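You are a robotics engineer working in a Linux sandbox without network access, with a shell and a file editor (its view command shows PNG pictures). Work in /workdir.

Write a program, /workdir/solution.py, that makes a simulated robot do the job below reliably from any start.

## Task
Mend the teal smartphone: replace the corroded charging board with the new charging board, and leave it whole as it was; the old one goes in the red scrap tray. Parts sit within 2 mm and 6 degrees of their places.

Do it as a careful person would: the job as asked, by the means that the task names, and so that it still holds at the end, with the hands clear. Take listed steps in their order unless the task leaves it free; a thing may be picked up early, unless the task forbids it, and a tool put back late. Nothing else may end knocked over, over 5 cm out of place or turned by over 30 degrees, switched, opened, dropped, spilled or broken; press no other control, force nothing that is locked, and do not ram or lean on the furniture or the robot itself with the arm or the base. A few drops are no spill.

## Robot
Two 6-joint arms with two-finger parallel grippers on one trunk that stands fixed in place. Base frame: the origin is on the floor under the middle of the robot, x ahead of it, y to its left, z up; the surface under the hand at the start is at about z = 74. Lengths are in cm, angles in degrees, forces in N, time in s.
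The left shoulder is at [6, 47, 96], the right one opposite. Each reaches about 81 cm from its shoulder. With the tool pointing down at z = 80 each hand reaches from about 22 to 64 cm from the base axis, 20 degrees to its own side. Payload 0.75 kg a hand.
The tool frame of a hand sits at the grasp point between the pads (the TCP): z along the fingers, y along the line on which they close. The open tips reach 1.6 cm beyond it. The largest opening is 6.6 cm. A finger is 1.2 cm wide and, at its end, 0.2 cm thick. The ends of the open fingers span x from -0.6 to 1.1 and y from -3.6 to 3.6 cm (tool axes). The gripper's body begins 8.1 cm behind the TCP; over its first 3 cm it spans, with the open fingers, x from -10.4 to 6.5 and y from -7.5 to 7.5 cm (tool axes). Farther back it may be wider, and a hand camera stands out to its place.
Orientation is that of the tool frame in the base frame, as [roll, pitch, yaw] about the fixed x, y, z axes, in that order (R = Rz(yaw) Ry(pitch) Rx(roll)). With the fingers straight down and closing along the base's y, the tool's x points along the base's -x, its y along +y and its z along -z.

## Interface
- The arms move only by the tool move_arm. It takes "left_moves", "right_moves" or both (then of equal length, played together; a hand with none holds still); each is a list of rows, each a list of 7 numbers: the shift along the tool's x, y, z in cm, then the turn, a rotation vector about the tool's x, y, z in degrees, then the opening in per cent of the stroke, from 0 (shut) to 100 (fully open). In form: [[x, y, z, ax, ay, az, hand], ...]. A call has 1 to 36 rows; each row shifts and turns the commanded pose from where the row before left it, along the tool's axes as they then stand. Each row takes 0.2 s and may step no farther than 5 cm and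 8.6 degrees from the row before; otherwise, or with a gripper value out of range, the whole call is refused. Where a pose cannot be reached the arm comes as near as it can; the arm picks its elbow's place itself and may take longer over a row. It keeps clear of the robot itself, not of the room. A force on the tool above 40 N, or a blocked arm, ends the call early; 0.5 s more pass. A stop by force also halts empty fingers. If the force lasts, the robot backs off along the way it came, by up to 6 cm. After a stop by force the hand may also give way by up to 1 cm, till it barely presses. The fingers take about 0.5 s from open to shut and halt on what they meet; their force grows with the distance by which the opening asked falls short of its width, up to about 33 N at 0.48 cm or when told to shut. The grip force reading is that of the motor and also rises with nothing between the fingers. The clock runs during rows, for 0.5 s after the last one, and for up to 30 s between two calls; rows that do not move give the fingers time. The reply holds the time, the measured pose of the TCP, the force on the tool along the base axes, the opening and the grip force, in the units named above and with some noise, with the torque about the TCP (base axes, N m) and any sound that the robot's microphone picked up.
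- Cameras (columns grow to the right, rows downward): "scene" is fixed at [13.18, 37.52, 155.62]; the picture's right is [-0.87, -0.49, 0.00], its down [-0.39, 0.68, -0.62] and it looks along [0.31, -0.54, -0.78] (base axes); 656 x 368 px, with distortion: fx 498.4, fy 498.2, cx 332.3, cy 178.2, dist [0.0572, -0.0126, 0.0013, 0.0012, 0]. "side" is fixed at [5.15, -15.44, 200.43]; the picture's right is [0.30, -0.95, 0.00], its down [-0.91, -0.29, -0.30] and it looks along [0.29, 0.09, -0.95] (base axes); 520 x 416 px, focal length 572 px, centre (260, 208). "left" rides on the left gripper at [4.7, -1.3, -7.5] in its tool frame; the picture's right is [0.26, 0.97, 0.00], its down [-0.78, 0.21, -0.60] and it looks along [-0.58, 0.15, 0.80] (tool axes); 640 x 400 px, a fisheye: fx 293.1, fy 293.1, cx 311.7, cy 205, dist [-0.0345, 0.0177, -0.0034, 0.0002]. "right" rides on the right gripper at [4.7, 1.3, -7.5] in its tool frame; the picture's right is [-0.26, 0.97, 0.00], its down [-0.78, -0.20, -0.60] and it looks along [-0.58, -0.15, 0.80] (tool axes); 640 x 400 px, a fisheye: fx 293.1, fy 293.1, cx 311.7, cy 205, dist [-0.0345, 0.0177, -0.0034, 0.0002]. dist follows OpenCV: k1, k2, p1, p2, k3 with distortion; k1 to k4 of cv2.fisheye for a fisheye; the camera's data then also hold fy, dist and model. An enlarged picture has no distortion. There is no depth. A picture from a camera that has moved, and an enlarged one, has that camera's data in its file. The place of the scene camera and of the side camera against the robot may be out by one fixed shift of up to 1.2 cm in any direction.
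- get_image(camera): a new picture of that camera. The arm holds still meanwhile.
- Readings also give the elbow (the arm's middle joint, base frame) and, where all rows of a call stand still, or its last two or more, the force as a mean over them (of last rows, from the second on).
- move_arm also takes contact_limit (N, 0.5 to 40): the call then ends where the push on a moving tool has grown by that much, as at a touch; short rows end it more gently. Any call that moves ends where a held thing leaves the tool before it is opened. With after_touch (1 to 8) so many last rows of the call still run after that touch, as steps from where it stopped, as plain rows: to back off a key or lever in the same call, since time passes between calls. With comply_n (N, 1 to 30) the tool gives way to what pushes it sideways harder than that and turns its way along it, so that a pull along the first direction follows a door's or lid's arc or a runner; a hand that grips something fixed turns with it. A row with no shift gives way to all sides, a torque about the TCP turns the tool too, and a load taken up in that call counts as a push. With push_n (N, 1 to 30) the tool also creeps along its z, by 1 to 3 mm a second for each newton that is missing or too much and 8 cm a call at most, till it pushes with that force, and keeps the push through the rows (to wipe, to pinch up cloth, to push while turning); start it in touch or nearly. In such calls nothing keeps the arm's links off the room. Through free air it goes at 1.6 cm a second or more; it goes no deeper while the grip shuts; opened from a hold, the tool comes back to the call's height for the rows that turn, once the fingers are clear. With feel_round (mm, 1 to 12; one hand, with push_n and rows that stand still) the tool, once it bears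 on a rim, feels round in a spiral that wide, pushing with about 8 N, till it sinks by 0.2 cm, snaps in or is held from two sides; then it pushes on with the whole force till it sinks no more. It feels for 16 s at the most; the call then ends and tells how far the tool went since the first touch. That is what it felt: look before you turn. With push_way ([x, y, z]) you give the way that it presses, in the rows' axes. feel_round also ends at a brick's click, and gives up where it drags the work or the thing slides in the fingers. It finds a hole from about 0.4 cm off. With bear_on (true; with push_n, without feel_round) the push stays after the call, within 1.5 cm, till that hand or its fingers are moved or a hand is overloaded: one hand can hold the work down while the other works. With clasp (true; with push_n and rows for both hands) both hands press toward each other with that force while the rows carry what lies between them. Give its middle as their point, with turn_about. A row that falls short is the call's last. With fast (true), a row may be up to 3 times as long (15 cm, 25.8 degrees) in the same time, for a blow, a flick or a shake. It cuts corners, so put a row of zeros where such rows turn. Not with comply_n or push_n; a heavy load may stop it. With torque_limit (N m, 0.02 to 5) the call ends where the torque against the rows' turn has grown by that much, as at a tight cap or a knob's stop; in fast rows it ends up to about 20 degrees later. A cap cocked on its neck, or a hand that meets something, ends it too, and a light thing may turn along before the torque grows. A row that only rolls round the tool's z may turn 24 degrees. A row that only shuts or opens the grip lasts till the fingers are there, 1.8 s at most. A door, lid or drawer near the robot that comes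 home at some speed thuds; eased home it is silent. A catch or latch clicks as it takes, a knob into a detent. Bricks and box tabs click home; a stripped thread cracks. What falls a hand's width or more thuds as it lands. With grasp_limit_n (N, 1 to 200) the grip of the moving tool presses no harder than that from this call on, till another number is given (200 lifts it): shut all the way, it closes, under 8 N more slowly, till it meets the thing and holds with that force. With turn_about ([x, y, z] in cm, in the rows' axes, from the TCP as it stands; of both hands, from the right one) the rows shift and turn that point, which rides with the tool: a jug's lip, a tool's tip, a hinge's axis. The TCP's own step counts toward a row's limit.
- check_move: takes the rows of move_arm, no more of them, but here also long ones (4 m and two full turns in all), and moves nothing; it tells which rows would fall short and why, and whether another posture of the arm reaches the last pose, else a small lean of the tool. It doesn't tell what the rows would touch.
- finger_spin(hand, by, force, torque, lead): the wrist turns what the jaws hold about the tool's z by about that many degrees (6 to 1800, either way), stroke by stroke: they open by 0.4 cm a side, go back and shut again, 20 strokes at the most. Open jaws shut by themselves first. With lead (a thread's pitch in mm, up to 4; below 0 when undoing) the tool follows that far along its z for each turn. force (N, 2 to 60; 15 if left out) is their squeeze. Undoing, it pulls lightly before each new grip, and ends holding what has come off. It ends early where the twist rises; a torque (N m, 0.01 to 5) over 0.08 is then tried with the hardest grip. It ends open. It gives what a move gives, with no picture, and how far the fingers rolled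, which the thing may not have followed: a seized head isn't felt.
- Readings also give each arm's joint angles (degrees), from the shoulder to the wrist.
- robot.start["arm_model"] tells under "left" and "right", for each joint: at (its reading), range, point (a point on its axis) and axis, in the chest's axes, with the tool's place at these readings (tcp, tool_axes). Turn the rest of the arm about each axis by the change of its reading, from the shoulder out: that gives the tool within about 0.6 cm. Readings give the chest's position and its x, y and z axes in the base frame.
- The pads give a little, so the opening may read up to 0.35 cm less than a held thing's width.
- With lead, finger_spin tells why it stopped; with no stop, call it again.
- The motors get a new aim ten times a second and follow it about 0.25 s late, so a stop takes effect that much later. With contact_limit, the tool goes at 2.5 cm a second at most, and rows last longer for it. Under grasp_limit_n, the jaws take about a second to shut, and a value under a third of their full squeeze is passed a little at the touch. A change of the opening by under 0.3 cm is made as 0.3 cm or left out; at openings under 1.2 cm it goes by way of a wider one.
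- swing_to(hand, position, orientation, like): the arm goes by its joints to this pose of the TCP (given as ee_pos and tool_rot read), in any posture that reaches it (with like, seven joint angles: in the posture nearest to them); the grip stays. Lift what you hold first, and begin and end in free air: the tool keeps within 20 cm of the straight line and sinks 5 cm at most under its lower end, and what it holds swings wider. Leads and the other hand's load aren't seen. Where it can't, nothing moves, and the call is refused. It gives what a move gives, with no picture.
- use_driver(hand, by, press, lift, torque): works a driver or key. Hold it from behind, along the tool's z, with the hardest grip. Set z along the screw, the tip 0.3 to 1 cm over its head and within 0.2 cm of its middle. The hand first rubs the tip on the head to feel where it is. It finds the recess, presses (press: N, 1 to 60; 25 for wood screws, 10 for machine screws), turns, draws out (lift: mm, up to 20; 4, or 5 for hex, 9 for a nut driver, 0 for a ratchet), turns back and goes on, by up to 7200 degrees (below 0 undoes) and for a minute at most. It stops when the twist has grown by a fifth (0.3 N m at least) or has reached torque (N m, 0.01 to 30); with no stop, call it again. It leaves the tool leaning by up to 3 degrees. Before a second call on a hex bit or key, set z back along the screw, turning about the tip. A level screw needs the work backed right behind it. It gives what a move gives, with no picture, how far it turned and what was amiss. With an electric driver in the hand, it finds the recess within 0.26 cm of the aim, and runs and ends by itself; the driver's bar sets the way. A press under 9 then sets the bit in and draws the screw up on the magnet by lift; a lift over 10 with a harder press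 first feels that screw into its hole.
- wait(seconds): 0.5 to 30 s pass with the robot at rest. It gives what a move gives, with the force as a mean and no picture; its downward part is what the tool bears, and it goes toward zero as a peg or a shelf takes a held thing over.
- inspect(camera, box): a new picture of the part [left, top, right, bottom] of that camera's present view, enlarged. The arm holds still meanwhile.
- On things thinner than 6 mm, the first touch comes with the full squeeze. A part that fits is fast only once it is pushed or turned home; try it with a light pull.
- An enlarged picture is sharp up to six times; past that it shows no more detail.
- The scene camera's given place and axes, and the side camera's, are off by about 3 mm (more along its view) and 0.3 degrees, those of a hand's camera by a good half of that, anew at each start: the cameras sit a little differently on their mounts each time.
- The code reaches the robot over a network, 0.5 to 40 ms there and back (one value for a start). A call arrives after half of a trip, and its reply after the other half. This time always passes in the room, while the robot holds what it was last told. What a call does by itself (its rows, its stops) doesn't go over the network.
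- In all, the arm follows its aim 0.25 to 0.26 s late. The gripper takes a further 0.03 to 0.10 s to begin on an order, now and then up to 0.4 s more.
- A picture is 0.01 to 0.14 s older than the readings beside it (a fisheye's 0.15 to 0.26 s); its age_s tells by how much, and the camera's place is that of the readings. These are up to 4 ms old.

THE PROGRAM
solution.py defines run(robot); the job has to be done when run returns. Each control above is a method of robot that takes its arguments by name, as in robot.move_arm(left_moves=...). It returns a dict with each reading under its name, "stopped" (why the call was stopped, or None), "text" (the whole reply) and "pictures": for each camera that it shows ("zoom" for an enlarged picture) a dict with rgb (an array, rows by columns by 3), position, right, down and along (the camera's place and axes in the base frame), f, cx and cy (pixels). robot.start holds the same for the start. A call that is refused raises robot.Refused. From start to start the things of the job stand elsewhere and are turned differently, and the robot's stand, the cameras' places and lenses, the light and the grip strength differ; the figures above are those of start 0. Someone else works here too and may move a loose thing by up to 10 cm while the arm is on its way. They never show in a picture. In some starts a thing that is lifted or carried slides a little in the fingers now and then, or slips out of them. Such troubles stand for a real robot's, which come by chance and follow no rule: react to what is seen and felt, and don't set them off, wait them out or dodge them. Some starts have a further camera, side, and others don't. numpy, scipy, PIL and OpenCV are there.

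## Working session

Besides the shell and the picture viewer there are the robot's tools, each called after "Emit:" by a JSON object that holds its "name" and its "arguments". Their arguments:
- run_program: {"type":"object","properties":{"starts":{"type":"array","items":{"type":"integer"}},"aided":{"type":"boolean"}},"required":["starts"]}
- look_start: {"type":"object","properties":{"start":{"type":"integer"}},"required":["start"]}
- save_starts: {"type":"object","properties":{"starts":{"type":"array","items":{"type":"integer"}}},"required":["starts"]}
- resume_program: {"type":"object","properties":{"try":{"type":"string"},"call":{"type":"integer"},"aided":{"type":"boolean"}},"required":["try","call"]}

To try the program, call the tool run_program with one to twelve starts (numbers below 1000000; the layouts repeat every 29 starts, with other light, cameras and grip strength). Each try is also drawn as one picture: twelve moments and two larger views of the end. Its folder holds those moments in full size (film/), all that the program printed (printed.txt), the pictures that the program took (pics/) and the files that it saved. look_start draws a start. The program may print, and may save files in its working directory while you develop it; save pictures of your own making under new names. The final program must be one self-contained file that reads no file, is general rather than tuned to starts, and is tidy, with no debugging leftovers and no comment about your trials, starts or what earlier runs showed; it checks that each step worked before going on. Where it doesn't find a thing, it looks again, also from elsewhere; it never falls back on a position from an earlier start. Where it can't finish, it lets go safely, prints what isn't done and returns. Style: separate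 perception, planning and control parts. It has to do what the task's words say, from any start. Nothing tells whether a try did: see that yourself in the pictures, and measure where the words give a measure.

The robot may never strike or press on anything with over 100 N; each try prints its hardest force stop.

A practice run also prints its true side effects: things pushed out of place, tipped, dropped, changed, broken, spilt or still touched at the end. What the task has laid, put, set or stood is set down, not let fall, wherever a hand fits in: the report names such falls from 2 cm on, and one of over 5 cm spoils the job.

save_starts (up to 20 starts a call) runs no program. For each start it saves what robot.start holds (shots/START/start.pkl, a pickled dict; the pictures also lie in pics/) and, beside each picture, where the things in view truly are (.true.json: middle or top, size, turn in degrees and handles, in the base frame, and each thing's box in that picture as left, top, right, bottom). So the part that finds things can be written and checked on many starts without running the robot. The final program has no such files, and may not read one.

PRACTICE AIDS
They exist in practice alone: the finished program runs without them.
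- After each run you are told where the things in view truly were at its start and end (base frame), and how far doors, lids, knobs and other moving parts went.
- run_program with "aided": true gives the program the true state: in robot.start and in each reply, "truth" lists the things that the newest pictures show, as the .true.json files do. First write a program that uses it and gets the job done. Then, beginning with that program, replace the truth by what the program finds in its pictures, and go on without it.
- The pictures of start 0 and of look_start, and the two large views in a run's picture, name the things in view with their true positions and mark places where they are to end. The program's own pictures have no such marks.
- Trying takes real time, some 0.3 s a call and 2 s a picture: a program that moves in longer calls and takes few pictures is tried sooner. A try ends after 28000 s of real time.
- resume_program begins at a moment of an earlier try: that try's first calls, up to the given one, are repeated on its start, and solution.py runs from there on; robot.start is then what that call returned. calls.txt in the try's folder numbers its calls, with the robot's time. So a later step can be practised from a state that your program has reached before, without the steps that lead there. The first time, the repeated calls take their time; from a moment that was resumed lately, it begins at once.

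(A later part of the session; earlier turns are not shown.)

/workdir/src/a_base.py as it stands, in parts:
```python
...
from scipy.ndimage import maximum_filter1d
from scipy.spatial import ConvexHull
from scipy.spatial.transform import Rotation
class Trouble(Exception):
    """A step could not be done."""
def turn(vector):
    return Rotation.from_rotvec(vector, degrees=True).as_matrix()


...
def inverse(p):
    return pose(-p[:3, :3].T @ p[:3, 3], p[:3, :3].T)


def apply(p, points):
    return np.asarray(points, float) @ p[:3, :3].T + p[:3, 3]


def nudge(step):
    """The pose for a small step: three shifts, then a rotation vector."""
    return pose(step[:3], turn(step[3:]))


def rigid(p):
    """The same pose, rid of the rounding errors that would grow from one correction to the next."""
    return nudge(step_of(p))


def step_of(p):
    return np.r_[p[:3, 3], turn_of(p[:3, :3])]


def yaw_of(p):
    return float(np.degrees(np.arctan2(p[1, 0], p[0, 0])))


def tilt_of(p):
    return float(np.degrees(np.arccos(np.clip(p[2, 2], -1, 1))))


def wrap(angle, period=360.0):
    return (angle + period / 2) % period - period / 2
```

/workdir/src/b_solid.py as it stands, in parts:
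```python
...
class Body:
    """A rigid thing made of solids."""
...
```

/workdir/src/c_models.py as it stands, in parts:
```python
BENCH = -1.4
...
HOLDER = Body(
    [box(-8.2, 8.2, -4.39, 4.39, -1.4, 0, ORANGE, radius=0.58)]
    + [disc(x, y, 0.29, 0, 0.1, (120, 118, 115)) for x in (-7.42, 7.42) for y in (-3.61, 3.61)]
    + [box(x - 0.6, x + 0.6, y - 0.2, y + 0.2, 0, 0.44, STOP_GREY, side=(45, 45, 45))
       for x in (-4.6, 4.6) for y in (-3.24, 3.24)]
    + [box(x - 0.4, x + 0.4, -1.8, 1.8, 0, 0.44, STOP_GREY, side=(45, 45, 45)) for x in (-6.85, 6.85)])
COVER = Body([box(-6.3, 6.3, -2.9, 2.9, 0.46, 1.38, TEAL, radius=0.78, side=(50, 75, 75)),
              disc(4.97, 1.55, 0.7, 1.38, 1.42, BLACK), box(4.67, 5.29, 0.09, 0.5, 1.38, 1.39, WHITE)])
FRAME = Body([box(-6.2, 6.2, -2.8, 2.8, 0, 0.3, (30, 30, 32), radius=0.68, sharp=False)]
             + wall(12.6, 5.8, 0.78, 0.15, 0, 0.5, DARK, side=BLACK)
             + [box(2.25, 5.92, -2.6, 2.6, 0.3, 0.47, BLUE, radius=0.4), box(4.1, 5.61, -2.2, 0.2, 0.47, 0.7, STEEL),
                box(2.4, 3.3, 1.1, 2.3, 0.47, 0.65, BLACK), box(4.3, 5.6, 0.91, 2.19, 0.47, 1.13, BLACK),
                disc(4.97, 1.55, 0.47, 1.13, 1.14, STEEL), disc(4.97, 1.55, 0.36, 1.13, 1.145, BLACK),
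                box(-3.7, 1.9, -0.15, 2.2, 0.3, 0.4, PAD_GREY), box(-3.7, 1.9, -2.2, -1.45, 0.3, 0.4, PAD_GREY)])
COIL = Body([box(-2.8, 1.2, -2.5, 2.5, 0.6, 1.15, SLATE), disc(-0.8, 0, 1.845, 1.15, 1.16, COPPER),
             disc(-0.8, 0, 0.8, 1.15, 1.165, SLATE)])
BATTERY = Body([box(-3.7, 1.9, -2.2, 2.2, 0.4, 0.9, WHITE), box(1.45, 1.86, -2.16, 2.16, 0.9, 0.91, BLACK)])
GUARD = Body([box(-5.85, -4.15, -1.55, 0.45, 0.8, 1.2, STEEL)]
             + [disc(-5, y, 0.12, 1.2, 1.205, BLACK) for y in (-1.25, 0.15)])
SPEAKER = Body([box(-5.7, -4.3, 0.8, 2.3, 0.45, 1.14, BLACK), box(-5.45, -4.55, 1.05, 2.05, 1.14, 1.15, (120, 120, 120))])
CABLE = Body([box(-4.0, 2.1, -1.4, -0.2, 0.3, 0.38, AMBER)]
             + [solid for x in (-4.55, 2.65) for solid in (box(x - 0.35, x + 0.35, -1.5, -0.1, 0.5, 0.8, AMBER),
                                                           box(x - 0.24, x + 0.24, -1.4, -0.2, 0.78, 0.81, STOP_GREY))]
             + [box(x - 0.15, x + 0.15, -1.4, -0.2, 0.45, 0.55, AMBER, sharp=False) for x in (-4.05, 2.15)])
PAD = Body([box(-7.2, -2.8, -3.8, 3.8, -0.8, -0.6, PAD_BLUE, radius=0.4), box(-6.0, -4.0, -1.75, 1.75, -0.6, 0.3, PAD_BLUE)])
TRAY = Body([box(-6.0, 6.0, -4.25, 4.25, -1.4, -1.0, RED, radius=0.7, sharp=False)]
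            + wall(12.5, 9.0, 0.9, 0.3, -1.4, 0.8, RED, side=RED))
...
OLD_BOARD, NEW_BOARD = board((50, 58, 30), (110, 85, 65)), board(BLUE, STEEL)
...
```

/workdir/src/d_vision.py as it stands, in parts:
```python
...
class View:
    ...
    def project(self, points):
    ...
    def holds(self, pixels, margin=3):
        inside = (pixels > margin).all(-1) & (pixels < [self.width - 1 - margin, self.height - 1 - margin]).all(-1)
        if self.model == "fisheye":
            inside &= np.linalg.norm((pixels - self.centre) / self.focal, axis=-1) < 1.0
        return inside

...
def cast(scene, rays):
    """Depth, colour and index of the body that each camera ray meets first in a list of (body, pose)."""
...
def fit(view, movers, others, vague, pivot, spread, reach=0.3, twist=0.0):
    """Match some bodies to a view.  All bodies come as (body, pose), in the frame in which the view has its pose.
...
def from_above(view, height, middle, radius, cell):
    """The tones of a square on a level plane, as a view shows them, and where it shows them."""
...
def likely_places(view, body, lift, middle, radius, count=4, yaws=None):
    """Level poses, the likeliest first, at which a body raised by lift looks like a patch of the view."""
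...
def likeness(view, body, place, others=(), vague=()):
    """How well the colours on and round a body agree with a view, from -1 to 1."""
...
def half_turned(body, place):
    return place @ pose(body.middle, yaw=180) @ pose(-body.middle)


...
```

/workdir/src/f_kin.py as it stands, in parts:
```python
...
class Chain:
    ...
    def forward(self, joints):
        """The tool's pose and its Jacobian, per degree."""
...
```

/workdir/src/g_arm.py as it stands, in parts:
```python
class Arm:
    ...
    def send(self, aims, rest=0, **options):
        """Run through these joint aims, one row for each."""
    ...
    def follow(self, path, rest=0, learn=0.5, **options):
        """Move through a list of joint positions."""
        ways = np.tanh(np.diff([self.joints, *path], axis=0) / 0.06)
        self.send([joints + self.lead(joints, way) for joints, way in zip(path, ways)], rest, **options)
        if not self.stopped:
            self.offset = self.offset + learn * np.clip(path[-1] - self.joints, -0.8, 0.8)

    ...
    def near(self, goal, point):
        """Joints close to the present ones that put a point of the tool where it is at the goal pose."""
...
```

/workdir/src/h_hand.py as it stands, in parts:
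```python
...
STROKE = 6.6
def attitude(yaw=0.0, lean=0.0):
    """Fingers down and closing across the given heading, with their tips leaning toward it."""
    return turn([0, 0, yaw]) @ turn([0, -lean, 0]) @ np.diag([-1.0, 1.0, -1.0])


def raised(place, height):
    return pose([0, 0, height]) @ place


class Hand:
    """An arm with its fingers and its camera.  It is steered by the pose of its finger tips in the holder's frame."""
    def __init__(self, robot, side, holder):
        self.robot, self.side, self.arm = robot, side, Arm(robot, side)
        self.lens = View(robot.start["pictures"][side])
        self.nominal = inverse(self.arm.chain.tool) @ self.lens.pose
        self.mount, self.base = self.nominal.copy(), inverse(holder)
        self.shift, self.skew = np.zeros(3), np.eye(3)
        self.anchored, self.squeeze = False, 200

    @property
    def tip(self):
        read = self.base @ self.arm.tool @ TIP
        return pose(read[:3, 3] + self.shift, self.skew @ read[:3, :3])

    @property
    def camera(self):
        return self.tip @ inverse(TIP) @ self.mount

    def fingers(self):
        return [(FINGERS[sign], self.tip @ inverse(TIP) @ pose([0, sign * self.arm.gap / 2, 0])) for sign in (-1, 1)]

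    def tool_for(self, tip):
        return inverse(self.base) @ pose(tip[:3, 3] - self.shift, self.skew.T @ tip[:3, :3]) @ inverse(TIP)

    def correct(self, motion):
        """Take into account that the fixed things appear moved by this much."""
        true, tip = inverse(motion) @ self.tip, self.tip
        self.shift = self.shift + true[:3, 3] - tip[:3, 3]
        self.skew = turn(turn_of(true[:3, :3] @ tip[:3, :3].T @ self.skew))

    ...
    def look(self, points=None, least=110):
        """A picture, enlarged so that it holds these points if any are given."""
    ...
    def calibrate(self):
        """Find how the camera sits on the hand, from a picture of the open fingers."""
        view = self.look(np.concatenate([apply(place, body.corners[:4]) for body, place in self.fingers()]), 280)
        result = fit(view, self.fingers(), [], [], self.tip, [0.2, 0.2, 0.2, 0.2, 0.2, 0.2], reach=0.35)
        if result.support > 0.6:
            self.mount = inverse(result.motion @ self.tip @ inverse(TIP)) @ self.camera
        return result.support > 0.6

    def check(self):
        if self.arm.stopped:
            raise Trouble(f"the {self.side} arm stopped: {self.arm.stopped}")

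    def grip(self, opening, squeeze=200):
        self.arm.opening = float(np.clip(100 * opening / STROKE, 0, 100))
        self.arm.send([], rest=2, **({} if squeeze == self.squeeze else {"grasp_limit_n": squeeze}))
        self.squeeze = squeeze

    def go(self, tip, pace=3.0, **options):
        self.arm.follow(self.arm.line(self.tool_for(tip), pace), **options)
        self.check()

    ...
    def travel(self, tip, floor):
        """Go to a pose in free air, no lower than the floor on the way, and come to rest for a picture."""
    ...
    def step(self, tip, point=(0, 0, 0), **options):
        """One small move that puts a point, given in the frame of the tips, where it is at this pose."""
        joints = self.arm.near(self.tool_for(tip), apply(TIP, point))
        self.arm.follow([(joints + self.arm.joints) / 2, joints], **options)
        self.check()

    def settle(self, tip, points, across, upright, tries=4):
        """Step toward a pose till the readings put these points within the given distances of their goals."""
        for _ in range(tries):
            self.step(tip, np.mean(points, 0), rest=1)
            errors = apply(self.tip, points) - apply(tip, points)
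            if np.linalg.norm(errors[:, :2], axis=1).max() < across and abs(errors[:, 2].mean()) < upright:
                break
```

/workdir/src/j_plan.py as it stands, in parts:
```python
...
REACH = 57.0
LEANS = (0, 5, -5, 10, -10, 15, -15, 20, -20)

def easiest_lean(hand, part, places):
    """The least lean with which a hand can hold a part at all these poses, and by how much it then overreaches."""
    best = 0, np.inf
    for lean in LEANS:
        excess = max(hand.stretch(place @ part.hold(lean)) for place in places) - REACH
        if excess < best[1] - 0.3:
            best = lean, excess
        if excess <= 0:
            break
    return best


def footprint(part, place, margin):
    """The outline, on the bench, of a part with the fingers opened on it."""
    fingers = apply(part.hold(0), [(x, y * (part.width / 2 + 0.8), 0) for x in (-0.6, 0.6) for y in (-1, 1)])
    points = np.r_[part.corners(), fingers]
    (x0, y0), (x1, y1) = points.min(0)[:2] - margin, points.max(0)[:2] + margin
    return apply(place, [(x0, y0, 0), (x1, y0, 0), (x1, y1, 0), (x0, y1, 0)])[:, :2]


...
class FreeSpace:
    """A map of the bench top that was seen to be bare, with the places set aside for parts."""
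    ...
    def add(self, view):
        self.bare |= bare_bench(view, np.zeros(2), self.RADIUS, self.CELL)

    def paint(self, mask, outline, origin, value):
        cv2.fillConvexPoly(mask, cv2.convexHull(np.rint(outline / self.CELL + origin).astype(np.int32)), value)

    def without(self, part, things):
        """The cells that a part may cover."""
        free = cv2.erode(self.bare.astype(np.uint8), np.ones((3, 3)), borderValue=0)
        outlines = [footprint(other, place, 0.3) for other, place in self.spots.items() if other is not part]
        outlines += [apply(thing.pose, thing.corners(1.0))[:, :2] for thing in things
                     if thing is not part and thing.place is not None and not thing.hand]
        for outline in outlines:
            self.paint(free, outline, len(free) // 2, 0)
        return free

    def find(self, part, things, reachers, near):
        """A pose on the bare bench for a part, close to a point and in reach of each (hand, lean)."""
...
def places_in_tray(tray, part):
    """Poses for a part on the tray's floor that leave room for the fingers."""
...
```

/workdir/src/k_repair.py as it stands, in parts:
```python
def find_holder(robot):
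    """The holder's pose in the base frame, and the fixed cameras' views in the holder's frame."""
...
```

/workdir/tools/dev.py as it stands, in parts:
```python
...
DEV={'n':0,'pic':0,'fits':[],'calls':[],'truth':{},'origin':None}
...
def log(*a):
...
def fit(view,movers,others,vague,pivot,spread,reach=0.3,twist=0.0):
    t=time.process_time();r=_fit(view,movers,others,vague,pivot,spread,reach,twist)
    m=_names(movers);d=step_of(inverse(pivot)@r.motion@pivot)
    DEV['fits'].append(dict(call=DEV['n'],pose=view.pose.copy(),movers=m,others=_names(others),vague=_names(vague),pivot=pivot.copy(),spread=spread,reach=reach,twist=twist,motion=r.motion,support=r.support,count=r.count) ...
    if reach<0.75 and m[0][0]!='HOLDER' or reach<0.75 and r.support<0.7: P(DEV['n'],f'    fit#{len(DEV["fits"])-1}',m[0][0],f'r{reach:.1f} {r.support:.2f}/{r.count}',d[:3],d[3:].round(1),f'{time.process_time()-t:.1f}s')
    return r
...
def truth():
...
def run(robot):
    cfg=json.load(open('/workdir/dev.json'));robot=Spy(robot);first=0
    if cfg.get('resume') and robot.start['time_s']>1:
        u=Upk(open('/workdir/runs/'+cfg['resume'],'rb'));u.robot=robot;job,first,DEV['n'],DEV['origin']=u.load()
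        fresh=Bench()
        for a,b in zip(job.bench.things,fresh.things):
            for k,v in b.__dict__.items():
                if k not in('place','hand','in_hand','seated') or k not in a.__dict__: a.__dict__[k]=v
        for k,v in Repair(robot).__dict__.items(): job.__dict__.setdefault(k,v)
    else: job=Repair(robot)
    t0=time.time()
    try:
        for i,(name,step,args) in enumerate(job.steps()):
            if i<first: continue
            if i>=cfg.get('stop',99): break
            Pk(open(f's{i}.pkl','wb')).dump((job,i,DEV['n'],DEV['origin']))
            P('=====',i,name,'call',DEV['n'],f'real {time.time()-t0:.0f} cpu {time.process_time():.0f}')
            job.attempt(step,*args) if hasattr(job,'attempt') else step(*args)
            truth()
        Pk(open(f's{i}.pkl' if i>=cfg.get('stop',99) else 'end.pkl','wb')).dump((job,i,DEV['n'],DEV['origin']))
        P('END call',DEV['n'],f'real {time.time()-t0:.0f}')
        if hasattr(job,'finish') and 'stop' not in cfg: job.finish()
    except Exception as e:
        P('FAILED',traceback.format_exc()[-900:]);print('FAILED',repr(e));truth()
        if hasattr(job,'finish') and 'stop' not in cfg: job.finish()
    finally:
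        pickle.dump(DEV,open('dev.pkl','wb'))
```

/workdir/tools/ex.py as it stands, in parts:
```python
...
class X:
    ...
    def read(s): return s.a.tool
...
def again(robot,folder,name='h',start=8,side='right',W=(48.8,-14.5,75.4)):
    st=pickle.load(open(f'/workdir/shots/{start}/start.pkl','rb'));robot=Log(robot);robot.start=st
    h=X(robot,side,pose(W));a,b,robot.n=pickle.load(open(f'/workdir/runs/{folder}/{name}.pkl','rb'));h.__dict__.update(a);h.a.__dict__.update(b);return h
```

```bash
cd /workdir && cp -r src /tmp/src_022 && python3 - <<'EOF'
p='src/h_hand.py';s=open(p).read()
s=s.replace('''    def fingers(self):''','''    @property
    def lowest(self):
        """The height of the lower corner of the finger tips."""
        return self.tip[2, 3] - 0.5 * abs(self.tip[2, 0])

    def fingers(self):''')
s=s.replace('''    def settle(self''','''    def touch(self):
        """Sink till something bears the hand.  Only the shoulder is moved, so the tips do not slide once in touch."""
        for _ in range(4):
            before, joints = self.tip[2, 3], self.arm.joints
            down = np.eye(6)[1] / -self.arm.chain.forward(joints)[1][2, 1]
            self.arm.follow([joints + depth * down for depth in (0.25, 0.5, 0.7)], learn=0.0)
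            self.check()
            if before - self.tip[2, 3] < 0.33:
                return
        raise Trouble(f"the {self.side} hand feels nothing under it")

    def settle(self''')
open(p,'w').write(s)

p='src/d_vision.py';s=open(p).read()
s=s.rstrip('\n')+'''


def marks_on_bench(view, scene, middle, radius, cell=0.1):
    """The points of a square of the bench top that a view shows past the scene, and which of them look unlike it."""
    tones, seen = from_above(view, BENCH, middle, radius, cell)
    line = (np.arange(len(tones)) - len(tones) // 2) * cell
    points = np.stack([*np.meshgrid(middle[0] + line, middle[1] + line), np.full(seen.shape, BENCH)], -1)
    seen &= cv2.erode(in_sight(view.pose, scene, points.reshape(-1, 3)).reshape(seen.shape).astype(np.uint8),
                      np.ones((13, 13))) > 0
    if seen.sum() < 100:
        return np.zeros((0, 3)), np.zeros(0, bool)
    difference = tones[seen] - np.percentile(tones[seen], 60, axis=0)
    return points[seen], (np.ptp(difference, axis=1) > 0.2) | (np.abs(difference.mean(1)) > 0.6)


def in_sight(camera, scene, points):
    """Which points no body of the scene hides from a camera at this pose."""
    rays = points - camera[:3, 3]
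    distance = np.linalg.norm(rays, axis=1)
    depth = cast([(body, pose(-camera[:3, 3]) @ place) for body, place in scene], rays / distance[:, None])[0]
    return depth > distance


'''
open(p,'w').write(s)
EOF
cat > src/i_bench.py <<'EOF'
# ----------------------------------------------------------------------------- what lies on the bench

class Thing:
    """A body with its pose in the holder's frame, or with the hand that holds it."""

    def __init__(self, name, body, place=None, two_sided=False):
        self.name, self.body, self.place, self.two_sided = name, body, place, two_sided
        self.hand, self.in_hand, self.seated, self.lost = None, None, place is not None, False

    @property
    def pose(self):
        return self.hand.tip @ self.in_hand if self.hand else self.place

    @property
    def middle(self):
        return apply(self.pose, self.body.middle)

    @property
    def wide(self):
        """Whether its size in a picture tells how far away it is."""
        return self.body.high[1] - self.body.low[1] > 3

    def corners(self, margin=0.0):
        low, high = self.body.low - [margin, margin, 0], self.body.high + [margin, margin, 0]
        return np.stack(np.meshgrid(*zip(low, high)), -1).reshape(-1, 3)

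    def base(self):
        return self.corners()[::2]

    def move(self, motion):
        if self.hand:
            self.in_hand = rigid(inverse(self.hand.tip) @ motion @ self.pose)
        else:
            self.place = rigid(motion @ self.place)


class Part(Thing):
    """A part of the phone; its body is drawn where it sits in the phone.

    The finger tips take it at grip, heading yaw, where it is width wide and leaves them play to open in the phone.
    Outside the phone they go down till they stand at the level of its sole.
    It is let go hover above its seat, and then pushed home at the points listed in presses.
    """

    def __init__(self, name, body, grip, yaw, width, play, hover, presses=(), sole=None, squeeze=200, **options):
        super().__init__(name, body, **{"place": np.eye(4), **options})
        self.grip, self.yaw, self.width, self.play = np.array(grip, float), yaw, width, play
        self.hover, self.presses, self.squeeze = hover, presses, squeeze
        self.sole, self.lean = body.low[2] if sole is None else sole, 0

    def hold(self, lean):
        """The pose of the finger tips on the part."""
        slant = np.sin(np.radians(lean))
        return pose(self.grip + turn([0, 0, self.yaw]) @ [0.4 * slant, 0, 0.5 * abs(slant)], attitude(self.yaw, lean))

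    @property
    def over_holder(self):
        return bool((np.abs(self.middle[:2]) < HOLDER.high[:2] + 1).all())


class Bench:
    """The things of the job, and how pictures tell where they are."""

    def __init__(self):
        on_board = dict(grip=(-5.2, -2.02, 0.5), yaw=0, width=0.73, play=0.77, hover=0.3, sole=0.45)
        self.old = Part("corroded board", OLD_BOARD, **on_board)
        self.new = Part("new board", NEW_BOARD, **on_board, place=None)
        self.stack = [
            Part("link cable", CABLE, (2.65, -0.8, 0.5), 0, 1.4, 0.8, 0.25, [(2.65, -0.8), (-4.55, -0.8)], two_sided=True),
            Part("battery", BATTERY, (-0.9, 0, 0.66), 0, 4.4, 0.8, 0.3),
            Part("loudspeaker", SPEAKER, (-5, 1.55, 0.75), 0, 1.5, 0.7, 0.25, two_sided=True),
            Part("connector guard", GUARD, (-5, -0.55, 0.88), -90, 1.7, 0.6, 0.2, [(-4.8, -0.55)], two_sided=True),
            Part("charging coil", COIL, (-0.8, 0, 0.78), 0, 5.0, 0.8, 0.5, squeeze=12, two_sided=True),
            Part("back cover", COVER, (-1.5, 0, 0.65), 0, 5.8, 0.8, 0.4, [(0, 0)])]
        self.holder, self.frame = Thing("holder", HOLDER, np.eye(4)), Thing("frame", FRAME, np.eye(4))
        self.tray, self.pad = Thing("scrap tray", TRAY, two_sided=True), Thing("pad", PAD)
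        self.holder.seated = False
        self.things = [self.holder, self.frame, self.old, self.new, *self.stack, self.tray, self.pad]

    def phone(self):
        return [thing for thing in self.things if thing.seated]

    def known(self):
        return [thing for thing in self.things if thing.pose is not None and not thing.lost]

    def held_by(self, hand):
        return next((thing for thing in self.things if thing.hand is hand), None)

    def surroundings(self, hand, movers=()):
        """The other things as two lists of (body, pose): those whose outline is sure, and the rest."""
        rest = [thing for thing in self.known() if thing not in movers]
        loose = [thing for thing in rest if isinstance(thing, Part) and not thing.seated and (thing.hand or thing.over_holder)]
        return ([(thing.body, thing.pose) for thing in rest if thing not in loose],
                [(thing.body, thing.pose) for thing in loose] + (hand.fingers() if hand else []))

    def match(self, hand, view, movers, pivot, spread, reach, twist):
        return fit(view, [(thing.body, thing.pose) for thing in movers], *self.surroundings(hand, movers),
                   pivot, spread, reach, twist)

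    def anchor(self, hand, view, reach):
        """Correct the hand's pose by where a view shows the holder, and the phone's by its play in the holder."""
        pivot = pose([*np.clip(hand.tip[:2, 3], -5, 5), 0.3])
        for reach in (reach, 2.5 * reach):
            result = self.match(hand, view, [self.holder, *self.phone()], pivot,
                                [reach, reach, reach, 3, 3, 3], reach, 3 * min(reach, 2))
            if result.support > 0.45 and result.count > 120:
                break
        else:
            return False
        hand.correct(result.motion)
        view.pose = hand.camera
        result = self.match(hand, view, [self.holder], pivot, [0.05, 0.05, 0.05, 0.5, 0.5, 0.5], 0.15, 0)
        if result.support > 0.6 and result.count > 150:
            hand.correct(result.motion)
            view.pose = hand.camera
        result = self.match(hand, view, self.phone(), self.frame.place, [0.05, 0.05, 0.001, 0.01, 0.01, 0.3], 0.15, 0)
        if result.support > 0.55 and result.count > 80:
            for thing in self.phone():
                thing.move(result.motion)
        return True

    def measure(self, hand, view, thing, reach, twist, rise, tilt):
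        """Correct a thing's pose by a view.  It may be off by reach and twist, and up or down by rise and tilt."""
        if not thing.wide:
            rise, tilt = 0.005, min(tilt, 0.3)
        pivot = thing.pose @ pose(thing.body.middle)
        result = self.match(hand, view, [thing], pivot, [reach, reach, rise, tilt, tilt, max(twist, 1)], reach, twist)
        found = result.support > 0.5 and result.count >= 16
        if found:
            thing.move(result.motion)
        return found

    def resembles(self, hand, view, thing):
        return likeness(view, thing.body, thing.pose, *self.surroundings(hand, [thing]))

    def identify(self, hand, view, thing, lifts, middle, radius):
        """How well a view shows a thing at best, and at what pose; its last known place is not used."""
        others, vague = self.surroundings(hand, [thing])
        reach = float(np.clip(0.15 * np.linalg.norm((thing.body.high - thing.body.low)[:2]), 0.5, 2))
        spread = [reach, reach, 0.3, 1.0, 1.0, 6] if thing.wide else [reach, reach, 0.02, 0.3, 0.3, 6]
        heading = 0.0 if thing.place is None else yaw_of(thing.place)
        best = 0.0, None
        for lift in lifts:
            for place in likely_places(view, thing.body, lift, middle, radius):
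                result = fit(view, [(thing.body, place)], others, vague, place @ pose(thing.body.middle), spread, reach, 6)
                options = sorted([result.motion @ place, half_turned(thing.body, result.motion @ place)],
                                 key=lambda option: abs(wrap(yaw_of(option) - heading)))
                for option in options[:1] if thing.two_sided else options:
                    score = likeness(view, thing.body, option, others, vague) * min(1.0, result.support / 0.65)
                    if score > best[0]:
                        best = score, option
        return best


EOF
python3 - <<'EOF'
p='/workdir/src/j_plan.py';s=open(p).read()
s=s.replace('''    def paint(self''','''    def block(self, points):
        """Note that something lies on these points."""
        marks = np.zeros(self.bare.shape, np.uint8)
        for point in points:
            cv2.circle(marks, np.rint(point[:2] / self.CELL + len(marks) // 2).astype(int).tolist(), 4, 1, -1)
        self.bare &= marks == 0

    def paint(self''')
s=s.replace("if thing is not part and thing.place is not None and not thing.hand]","if thing is not part and not thing.hand]")
open(p,'w').write(s)
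EOF
sed -n '/^def find_holder/,/^    return pose(holder/p' src/k_repair.py > /tmp/fh.py
cat > src/k_handling.py <<'EOF'
class Handling:
    """Looking for things, and taking, setting down, seating and pressing one part."""

    def __init__(self, robot):
        self.robot, self.bench, self.space = robot, Bench(), FreeSpace()
        self.hands, self.active = [], None

    # ---- getting about

    def cruise(self, part=None):
        """The height of the finger tips at which they, and a part in them, pass over everything."""
        top = max(apply(thing.pose, thing.corners())[:, 2].max() for thing in self.bench.known() if thing is not part)
        if part and part.hand:
            return top + 0.9 + part.hand.tip[2, 3] - apply(part.pose, part.corners())[:, 2].min()
        return top + 1.5

    def retire(self, hand):
        """Take a hand up and to its own side, out of the other's way."""
        if hand.tip[2, 3] < 8:
            hand.rise(8 - hand.tip[2, 3], pace=2.0)
        hand.arm.opening = 100.0
        shoulder = hand.arm.chain.shoulder
        hand.arm.follow(hand.arm.line(pose(shoulder * [1, 0.8, 1] + [30, 0, 0], attitude()), 4.0), rest=2)

    def use(self, hand):
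        if self.active not in (None, hand):
            self.retire(self.active)
        self.active = hand
        if not hand.anchored:
            self.orient(hand)

    # ---- looking

    def orient(self, hand):
        """Find the holder with a hand's camera for the first time."""
        bench = self.bench
        hand.arm.opening = 100.0
        for point, height in (((-5, 0), 14), ((-8, 0), 18), ((-3, 0), 10)):
            hand.travel(vantage(hand, point, height), height)
            hand.calibrate()
            view = hand.look()
            body = Body([solid for thing in [bench.holder, *bench.phone()] for solid in thing.body.solids])
            for place in likely_places(view, body, 0.0, np.zeros(2), 8, count=2, yaws=range(-12, 13, 4)):
                hand.correct(place)
                view.pose = hand.camera
                if bench.anchor(hand, view, 1.2):
                    hand.anchored = True
                    return view
                hand.correct(inverse(place))
                view.pose = hand.camera
        raise Trouble(f"the {hand.side} hand's camera does not find the holder")

    def search(self, thing, near):
        """Look for a thing from one place after another."""
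        bench, thing.lost = self.bench, True
        lifts = [0.0] if thing is bench.tray else [BENCH - thing.body.low[2]] + [-0.6] * (thing is bench.new)
        load = bench.held_by(self.active)
        for offset in ((0, 0), (-8, 0), (8, 0), (0, 10), (0, -10), (-8, 10), (-8, -10), (8, 10), (8, -10), (-15, 0)):
            point, hand = near[:2] + offset, self.active
            if load:
                tip = vantage(hand, point, self.cruise(load), hand.tip[:3, :3])
            else:
                hand = min(self.hands, key=lambda other: np.linalg.norm(vantage(other, point, 8)[:2, 3] - point)
                           + 4 * (other is not self.active))
                self.use(hand)
                hand.arm.opening, tip = 100.0, vantage(hand, point, 8)
            hand.travel(tip, min(tip[2, 3], 6))
            score, place = bench.identify(hand, hand.look(), thing, lifts, point, 14)
            log("search", thing.name, score, place)  # DEV
            if score > 0.45:
                thing.place, thing.seated, thing.lost = place, False, False
                return
        raise Trouble(f"the {thing.name} is not to be seen")

    def phone_view(self, hand):
        """A picture of the part of the phone round the fingers, by which the hand's pose is corrected."""
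        middle = np.clip(hand.tip[:3, 3], [-4, -1, 0.5], [2, 1, 0.5])
        view = hand.look([middle + (x, y, 0) for x in (-4.2, 4.2) for y in (-4.6, 4.6)])
        if not self.bench.anchor(hand, view, 0.3 if hand.tip[2, 3] < 2.5 else 0.7):
            raise Trouble("the holder is not to be seen")
        return view

    def watch(self, hand, part, reach):
        """Look at a part under the fingers; it may be off by reach."""
        bench = self.bench
        if part.over_holder:
            view = self.phone_view(hand)
            if not (part.seated and part.presses):
                bench.measure(hand, view, part, 0.4 * reach, 5 * reach, 0.1 * reach, 1.5 * reach)
            return
        view = hand.look(apply(part.place, part.corners(reach + 0.2)))
        found = bench.measure(hand, view, part, reach, 10 * reach, 0.3 * reach, 1.5 * reach)
        log("resembles", part.name, bench.resembles(hand, view, part))  # DEV
        if not found or reach > 0.5 and bench.resembles(hand, view, part) < 0.25:
            part.lost = True
            raise Trouble(f"the {part.name} is not where it was")

    def spot_is_clear(self, hand, part, place):
        """Look, from beside it, whether the bench is still bare where a held part is to go."""
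        outline = footprint(part, place, 0.2)
        tip = place @ inverse(part.in_hand)
        tip[2, 3] = self.cruise(part)
        hand.travel(sidelong(hand, part, tip, outline), tip[2, 3])
        points, marked = marks_on_bench(hand.look(), sum(self.bench.surroundings(hand), []), outline.mean(0), 9)
        inside = Delaunay(outline).find_simplex(points[:, :2]) >= 0
        log("spot check", part.name, int(inside.sum()), int((marked & inside).sum()), int(marked.sum()))  # DEV
        if (marked & inside).sum() < 3:
            return True
        self.space.block(points[marked])
        return False

    # ---- handling one part

    def pick(self, hand, part, lean):
        self.use(hand)
        part.lean, hold = lean, part.hold(lean)
        play = part.play if part.over_holder else min(1.4, STROKE - part.width)
        hand.arm.opening = min(100.0, 100 * (part.width + play) / STROKE)
        clear = part.body.high[2] - part.grip[2] + 0.4
        hand.travel(raised(part.place @ hold, clear + 2.2), self.cruise())
        self.watch(hand, part, 1.0)
        hand.go(raised(part.place @ hold, clear + 0.2), pace=1.0)
        for _ in range(2):
            self.approach(hand, part, clear, 0.15)
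            if np.abs(self.grip_error(hand, part)[:2]).max() < 0.13:
                break
        if part.over_holder:
            self.reach_in(hand, part)
        else:
            self.stand_by(hand, part)
        hand.grip(0, part.squeeze)
        log("grip", lean, self.grip_error(hand, part), hand)  # DEV
        if not self.grips(hand, part):
            self.adjust_grip(hand, part)
            raise Trouble(f"the fingers did not close on the {part.name}")
        taken = step_of(inverse(part.place @ hold) @ hand.tip) * [1, 0, 1, 0, 1, 0]
        part.hand, part.in_hand, part.seated = hand, inverse(hold @ nudge(taken)), False
        start = hand.tip
        for height, pace in ((0.45, 0.15), (1.0, 0.2), (2.0, 0.35), (3.0, 0.5), (4.0, 0.5)):
            hand.go(raised(start, height), pace, learn=0.0)
            log("lift", height, hand.tip[:3, 3] - start[:3, 3])  # DEV
            if hand.tip[2, 3] - start[2, 3] > 0.6:
                return self.check_grip(part)
        raise Trouble(f"the {part.name} does not come loose")

    def grips(self, hand, part):
        return abs(hand.arm.gap - (part.width - 0.1)) < 0.2

    def check_grip(self, part):
        if not self.grips(part.hand, part):
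            raise Trouble(f"the {part.name} slipped out of the fingers")

    def adjust_grip(self, hand, part):
        """After a grip that closed on something else, aim a little higher; after one that missed, a little lower."""
        if part.seated:
            part.grip[2] += 0.05 * np.sign(hand.arm.gap - part.width)
        hand.grip(part.width + part.play)

    def grip_error(self, hand, part):
        """How far the finger tips are from their place on a part: along them, across them and downward."""
        level = inverse(part.hold(0))
        return (level @ inverse(part.place) @ hand.tip - level @ part.hold(part.lean))[:3, 3]

    def approach(self, hand, part, height, upright):
        points = [(0, sign * part.width / 2, 0) for sign in (-1, 1)]
        hand.settle(raised(part.place @ part.hold(part.lean), height), points, 0.12, upright, tries=3)
        self.watch(hand, part, 0.3)
        log("pick", part.name, height, self.grip_error(hand, part), hand)  # DEV

    def reach_in(self, hand, part):
        """Bring the open fingers to a part in the phone, by sight."""
        for _ in range(4):
            self.approach(hand, part, 0.0, 0.06)
            if (np.abs(self.grip_error(hand, part)) < [0.2, 0.2, 0.08]).all():
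                return

    def stand_by(self, hand, part):
        """Stand the open fingers down on either side of a part, which tells just how low it lies."""
        for _ in range(3):
            hand.step(raised(part.place @ part.hold(part.lean), part.sole - part.grip[2] + 0.2), learn=0.0)
            hand.touch()
            sole = apply(part.place, [*part.grip[:2], part.sole])
            rise = hand.lowest - sole[2]
            log("touch", rise, hand)  # DEV
            if rise > 0.7:
                part.lost = True
                raise Trouble(f"something is in the way of the fingers at the {part.name}")
            sight = sole - hand.camera[:3, 3]
            part.move(pose(sight * rise / sight[2]))
            hand.arm.send([], rest=1)
            self.bench.measure(hand, hand.look(apply(part.place, part.corners(0.5))), part, 0.3, 3, 0.01, 0.5)
            if (np.abs(self.grip_error(hand, part)[:2]) < [0.25, 0.45]).all():
                return
            hand.rise(0.5, pace=0.25)

    def let_go(self, hand, part, opening):
        part.place, part.hand = part.pose, None
        hand.grip(opening)

    def set_down(self, part, place):
        """Set a held part down at a pose; False if it meets something above that."""
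        hand, tip = part.hand, place @ inverse(part.in_hand)
        hand.travel(raised(tip, 1.2), self.cruise(part))
        self.check_grip(part)
        hand.step(raised(tip, 0.25), learn=0.0)
        hand.touch()
        rise = hand.tip[2, 3] - tip[2, 3]
        log("set", part.name, rise, hand)  # DEV
        if rise > 0.4:
            hand.rise(1.5, pace=0.4)
            return False
        hand.correct(pose([0, 0, rise]))
        self.let_go(hand, part, part.width + 1.2)
        hand.rise(0.8, pace=0.3)
        hand.rise(2.4, rest=2)
        self.watch(hand, part, 0.7)
        log("lies", part.name, part.middle, yaw_of(part.place), tilt_of(part.place))  # DEV
        return True

    def seat_errors(self, part):
        """How far the lower corners of a part are from where they sit in the phone."""
        return apply(inverse(self.bench.frame.place) @ part.pose, part.base()) - part.base()

    def seat(self, part):
        """Line a held part up just above its seat, and let it go."""
        bench, hand = self.bench, part.hand
        hand.travel(raised(bench.frame.place @ inverse(part.in_hand), part.hover + 1.2), self.cruise(part))
        for attempt in range(14):
            self.check_grip(part)
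            view = self.phone_view(hand)
            if not any(bench.measure(hand, view, part, reach, 10 * reach, 0.1 * reach, 3 * reach)
                       for reach in ((0.4, 1.0) if attempt == 0 else (0.2, 0.5, 1.0))):
                raise Trouble(f"the {part.name} is not to be seen in the fingers")
            errors = self.seat_errors(part)
            off, above = np.linalg.norm(errors[:, :2], axis=1).max(), errors[:, 2].mean() - part.hover
            log("seat", part.name, errors.mean(0), off, step_of(inverse(part.hold(part.lean)) @ inverse(part.in_hand)))  # DEV
            if off < 0.06 + 0.004 * attempt and above < 0.12:
                break
            height = part.hover + (0.4 if attempt == 0 else 0.0)
            hand.settle(raised(bench.frame.place, height) @ inverse(part.in_hand), apply(part.in_hand, part.base()),
                        0.15 if attempt == 0 else 0.05, 0.1, tries=2 if attempt == 0 else 5)
        else:
            raise Trouble(f"the {part.name} cannot be lined up with its seat")
        self.let_go(hand, part, part.width + part.play)
        hand.rise(0.6, pace=0.2)

    def is_seated(self, hand, part):
        """Draw the hand back and look how a part lies in the phone."""
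        bench = self.bench
        hand.arm.opening = 100.0
        hand.rise(2.0, rest=2)
        part.place, part.seated = bench.frame.place.copy(), False
        view = self.phone_view(hand)
        found = any(bench.measure(hand, view, part, reach, 12 * reach, 0.3 * reach, 6 * reach) for reach in (0.4, 1.2))
        errors = self.seat_errors(part)
        log("check", part.name, found, errors.mean(0), np.linalg.norm(errors[:, :2], axis=1).max(), errors[:, 2].max())  # DEV
        truth()  # DEV
        part.lost = not found
        part.seated = found and np.linalg.norm(errors[:, :2], axis=1).max() < 0.2
        return part.seated

    def press(self, hand, part, point):
        """Push a part home with the shut finger tips; True if it clicks."""
        top = pose([*point, part.body.high[2]])
        lean = easiest_lean(hand, lambda lean: [self.bench.frame.place @ top @ pose(rotation=attitude(0, lean))])[0]
        slant = np.sin(np.radians(lean))
        spot = self.bench.frame.place @ top @ pose([0.5 * np.sign(slant) * np.cos(np.radians(lean)), 0, 0.5 * abs(slant)], attitude(0, lean))
        hand.arm.opening = 0.0
        hand.travel(raised(spot, 1.5), self.cruise())
        hand.grip(0)
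        self.phone_view(hand)
        hand.settle(raised(spot, 0.4), [(0, 0, 0)], 0.1, 0.15)
        clicked = False
        for depth in (0.2, 0.8, 1.4, 2.0, 2.6, 3.2):
            hand.go(raised(spot, -depth), 0.25, learn=0.0)
            log("press", lean, depth, hand)  # DEV
            clicked = "click" in hand.arm.heard
            if clicked:
                break
        hand.rise(0.8, pace=0.3)
        return clicked


EOF
cat > src/l_repair.py <<'EOF'
class Repair(Handling):
    """The steps of the job.  Each goes on from the state that it finds, so it can be tried again."""

    def steps(self):
        bench = self.bench
        return ([("look over the bench", self.survey, ())]
                + [(f"take out the {part.name}", self.take_out, (part,)) for part in bench.stack[::-1]]
                + [("put the corroded board in the scrap tray", self.scrap, (bench.old,))]
                + [(f"fit the {part.name}", self.install, (part,)) for part in [bench.new, *bench.stack]])

    def survey(self):
        bench = self.bench
        holder, views = find_holder(self.robot)
        right, left = (Hand(self.robot, side, holder) for side in ("right", "left"))
        middle = pose(rotation=attitude())
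        self.hands = [left, right] if left.stretch(middle) < right.stretch(middle) - 2 else [right, left]
        self.retire(self.hands[1])
        main = self.active = self.hands[0]
        views = [self.orient(main), *views]
        for view in views:
            self.space.add(view)
        for thing, lifts in ((bench.tray, [0.0]), (bench.new, [-0.6])):
            score, thing.place = max((bench.identify(main, view, thing, lifts, np.zeros(2), 26) for view in views),
                                     key=lambda entry: entry[0])
            log("survey", thing.name, score, thing.place)  # DEV
            if score < 0.45:
                self.search(thing, np.array([0.0, 10.0]))
        bench.pad.place = bench.new.place.copy()
        self.reserve_spots()

    def reserve_spots(self):
        bench, main = self.bench, self.hands[0]
        if lean_for(main, bench.new, [bench.new.place])[1] > 0.5 or tray_plan(bench.tray, bench.old, self.hands)[0] is not main:
            self.spot_for(bench.new, [(hand, 10) for hand in self.hands])
        for part in sorted(bench.stack, key=lambda part: -np.prod((part.body.high - part.body.low)[:2])):
            self.spot_for(part, [(main, lean_for(main, part, [part.place])[0])])

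    def spot_for(self, part, reachers):
        """Set a place on the bench aside for a part, if need be at the cost of those set aside for others."""
        space = self.space
        for spots in ({other: place for other, place in space.spots.items() if other is not part}, {}):
            space.spots = spots
            place = space.find(part, self.bench.known(), reachers, np.array([-10.0, 0.0]))
            if place is not None:
                space.spots[part] = place
                log("spot", part.name, apply(place, part.body.middle), yaw_of(place), [lean for _, lean in reachers])  # DEV
                return place
        raise Trouble(f"there is no room on the bench for the {part.name}")

    def park(self, part, others=()):
        """Set a held part down on the bare bench, where its own hand and the other (hand, lean) pairs reach it."""
        hand, reachers = part.hand, [(part.hand, part.lean), *others]
        place = self.space.spots.get(part)
        for attempt in range(6):
            if attempt or place is None or any(one.stretch(place @ part.hold(lean)) > REACH + 1 for one, lean in reachers):
                place = self.spot_for(part, reachers)
            if self.spot_is_clear(hand, part, place):
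                if self.set_down(part, place):
                    return
                self.space.block(grid_over(footprint(part, place, 0)))
        raise Trouble(f"no bare place is to be found for the {part.name}")

    def bring(self, part, hand, goals):
        """Get a part into a hand that is to take it to these poses; the other hand passes it over if need be."""
        if part.lost:
            self.search(part, part.middle)
        if not part.hand:
            lean, excess = lean_for(hand, part, [part.place, *goals])
            other = next(other for other in self.hands if other is not hand)
            first, other_excess = lean_for(other, part, [part.place])
            self.pick(*((hand, part, lean) if excess < max(0.5, other_excess) else (other, part, first)))
        if part.hand is not hand or any(hand.stretch(goal @ part.hold(part.lean)) > REACH + 2 for goal in goals):
            self.park(part, [(hand, lean_for(hand, part, goals)[0])])
            self.pick(hand, part, lean_for(hand, part, [part.place, *goals])[0])

    def take_out(self, part):
        if part.lost:
            self.search(part, part.middle)
        if part.hand or part.over_holder:
            self.bring(part, self.hands[0], [])
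            self.park(part)

    def scrap(self, part):
        bench, tray = self.bench, self.bench.tray
        if tray.lost:
            self.search(tray, tray.middle)
        hand, place, lean = tray_plan(tray, part, self.hands)
        if bench.new in self.space.spots:
            self.space.spots[part] = self.space.spots[bench.new]
        self.bring(part, hand, [place])
        self.space.spots.pop(part, None)
        tip = place @ inverse(part.in_hand)
        tip[2, 3] = self.cruise(part)
        hand.travel(tip, tip[2, 3])
        view = hand.look(apply(tray.place, tray.corners(1.0)))
        if not bench.measure(hand, view, tray, 1.5, 8, 0.3, 1.0) or bench.resembles(hand, view, tray) < 0.3:
            tray.lost = True
            raise Trouble("the scrap tray is not where it was")
        tray.place = pose([*tray.place[:2, 3], 0], yaw=yaw_of(tray.place))
        if not self.set_down(part, tray_plan(tray, part, [hand], [part.lean])[1]):
            raise Trouble("the corroded board does not come down on the tray's floor")

    def install(self, part):
        hand = self.hands[0]
        if not part.seated:
            self.bring(part, hand, [self.bench.frame.place])
            self.space.spots.pop(part, None)
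            self.seat(part)
            if not self.is_seated(hand, part):
                raise Trouble(f"the {part.name} did not drop into its seat")
        if part.presses:
            clicked = any(self.press(hand, part, point) for point in part.presses)
            if not self.is_seated(hand, part) or not clicked:
                raise Trouble(f"the {part.name} did not click home")

    # ---- when a step goes wrong

    def attempt(self, step, *arguments):
        for left in range(TRIES, 0, -1):
            try:
                return step(*arguments)
            except Trouble as trouble:
                log("TROUBLE", trouble)  # DEV
                if left == 1:
                    raise
                self.recover()

    def recover(self):
        """Bring the working hand to a safe height, and note whether it has lost what it held."""
        hand = self.active
        if hand is None:
            return
        part = self.bench.held_by(hand)
        if part and not self.grips(hand, part):
            part.place, part.hand, part.lost = part.pose, None, True
            part = None
        hand.arm.stopped = None
        if not part and hand.arm.gap > 0.3 and hand.arm.opening == 0:
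            hand.grip(hand.arm.gap + 0.8)
        hand.rise(max(0.0, self.cruise(part) - hand.tip[2, 3]), pace=0.4)


TRIES = 3
EOF
python3 - <<'EOF'
import os
os.remove('/workdir/src/k_repair.py')
p='/workdir/src/d_vision.py';s=open(p).read()
s+=open('/tmp/fh.py').read()+'\n\n';open(p,'w').write(s)
p='/workdir/src/a_base.py';s=open(p).read()
s=s.replace("import ConvexHull","import ConvexHull, Delaunay");open(p,'w').write(s)
p='/workdir/src/j_plan.py';s=open(p).read()
a=s.index('def easiest_lean');b=s.index('def footprint')
s=s[:a]+'''def easiest_lean(hand, tips):
    """The least lean with which a hand reaches all the poses tips(lean), and by how much it then overreaches."""
    best = 0, np.inf
    for lean in LEANS:
        excess = max(hand.stretch(tip) for tip in tips(lean)) - REACH
        if excess < best[1] - 0.3:
            best = lean, excess
        if excess <= 0:
            break
    return best


def lean_for(hand, part, places):
    return easiest_lean(hand, lambda lean: [place @ part.hold(lean) for place in places])


def vantage(hand, point, height, rotation=attitude()):
    """A pose in reach from which the camera looks down on a point, or on the bench as near to it as can be."""
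    tip = pose([*point[:2], height], rotation)
    toward = (apply(hand.base, hand.arm.chain.shoulder) - tip[:3, 3]) * [1, 1, 0]
    for _ in range(40):
        if hand.arm.chain.stretch(hand.tool_for(tip)) < REACH:
            break
        tip[:3, 3] += toward / np.linalg.norm(toward)
    return tip


def grid_over(outline):
    """Points on the bench top that fill a rectangle."""
    along, across = (share.reshape(-1, 1) for share in np.meshgrid(*[np.linspace(0, 1, 12)] * 2))
    points = outline[0] + along * (outline[1] - outline[0]) + across * (outline[3] - outline[0])
    return np.c_[points, np.full(len(points), BENCH)]


def sidelong(hand, part, tip, outline):
    """A pose near a given one from which the camera sees most of a rectangle on the bench, past the held part."""
    points, best = grid_over(outline), (-np.inf, tip)
    for back in (-4, -2, 0, 2, 4):
        for side in (-8, -5, 0, 5, 8):
            option = pose(turn([0, 0, yaw_of(tip) + 180]) @ [back, side, 0]) @ tip
            motion = option @ inverse(hand.tip)
            camera = motion @ hand.camera
            scene = [(body, motion @ place) for body, place in [(part.body, part.pose), *hand.fingers()]]
            seen = in_sight(camera, scene, points) & hand.lens.holds(hand.lens.project(apply(inverse(camera), points)))
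            score = seen.mean() - 0.01 * np.hypot(back, side)
            if score > best[0] and hand.stretch(option) < REACH + 1:
                best = score, option
    return best[1]


'''+s[b:]
s=s.rstrip('\n')+'''


def tray_plan(tray, part, hands, leans=LEANS):
    """The hand, the place in the tray and the lean with which a part is best laid there."""
    options = []
    for hand in hands:
        for cost, place in places_in_tray(tray, part):
            for lean in leans:
                stretch = hand.arm.chain.stretch(hand.tool_for(place @ part.hold(lean)))
                options.append((cost + abs(lean) / 5 + 5 * max(stretch - REACH, 0) + 8 * (hand is not hands[0]),
                                hand, place, lean))
    for _, hand, place, lean in sorted(options, key=lambda option: option[0]):
        if hand.stretch(place @ part.hold(lean)) < REACH + 2:
            return hand, place, lean
    raise Trouble("the scrap tray is out of reach")


'''
open(p,'w').write(s)
p='/workdir/tools/dev.py';s=open(p).read()
s=s.replace("if k not in('place','hand','in_hand','seated')","if k not in('place','hand','in_hand','seated','lost','lean')")
s=s.replace("if reach<0.75 and m[0][0]!='HOLDER' or reach<0.75 and r.support<0.7:","if reach<0.75 and r.support<0.62 and DEV['n']>4:")
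open(p,'w').write(s)
EOF
tools/mk.sh; python3 -c "import solution"; cat /tmp/t3.py
```

```text
exec(open('/workdir/solution.py').read())
os.chdir('/tmp');open('out.txt','w')
class R: pass
for s in range(29):
    r=R();r.start=pickle.load(open(f'/workdir/shots/{s}/start.pkl','rb'));r.start['pictures'].pop('side')
    job=Repair(r);bench=job.bench
    holder,views=find_holder(r)
    right,left=(Hand(r,side,holder) for side in('right','left'))
    middle=pose(rotation=attitude())
    job.hands=[left,right] if left.stretch(middle)<right.stretch(middle)-2 else [right,left];h=job.hands[0]
    for v in views: job.space.add(v)
    sc=[]
    for thing,lifts in((bench.tray,[0.0]),(bench.new,[-0.6])):
        score,thing.place=max((bench.identify(None,view,thing,lifts,np.zeros(2),26) for view in views),key=lambda e:e[0],default=(0,None));sc.append((round(score,2),None if thing.place is None else thing.middle[:2].round(1).tolist()))
    o=[]
    for part in sorted(bench.stack,key=lambda part:-np.prod((part.body.high-part.body.low)[:2])):
        l,e=easiest_lean(h,part,[part.place])
        try: p=job.spot_for(part,[(h,l)]);o.append(f'{l}/{e:.1f} {apply(p,part.body.middle)[:2].round(0).astype(int)}{yaw_of(p):.0f}')
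        except Trouble: o.append('none')
    print(s,holder[:3,3].round(1),round(yaw_of(holder),1),len(views),h.side,sc,' '.join(o))
```

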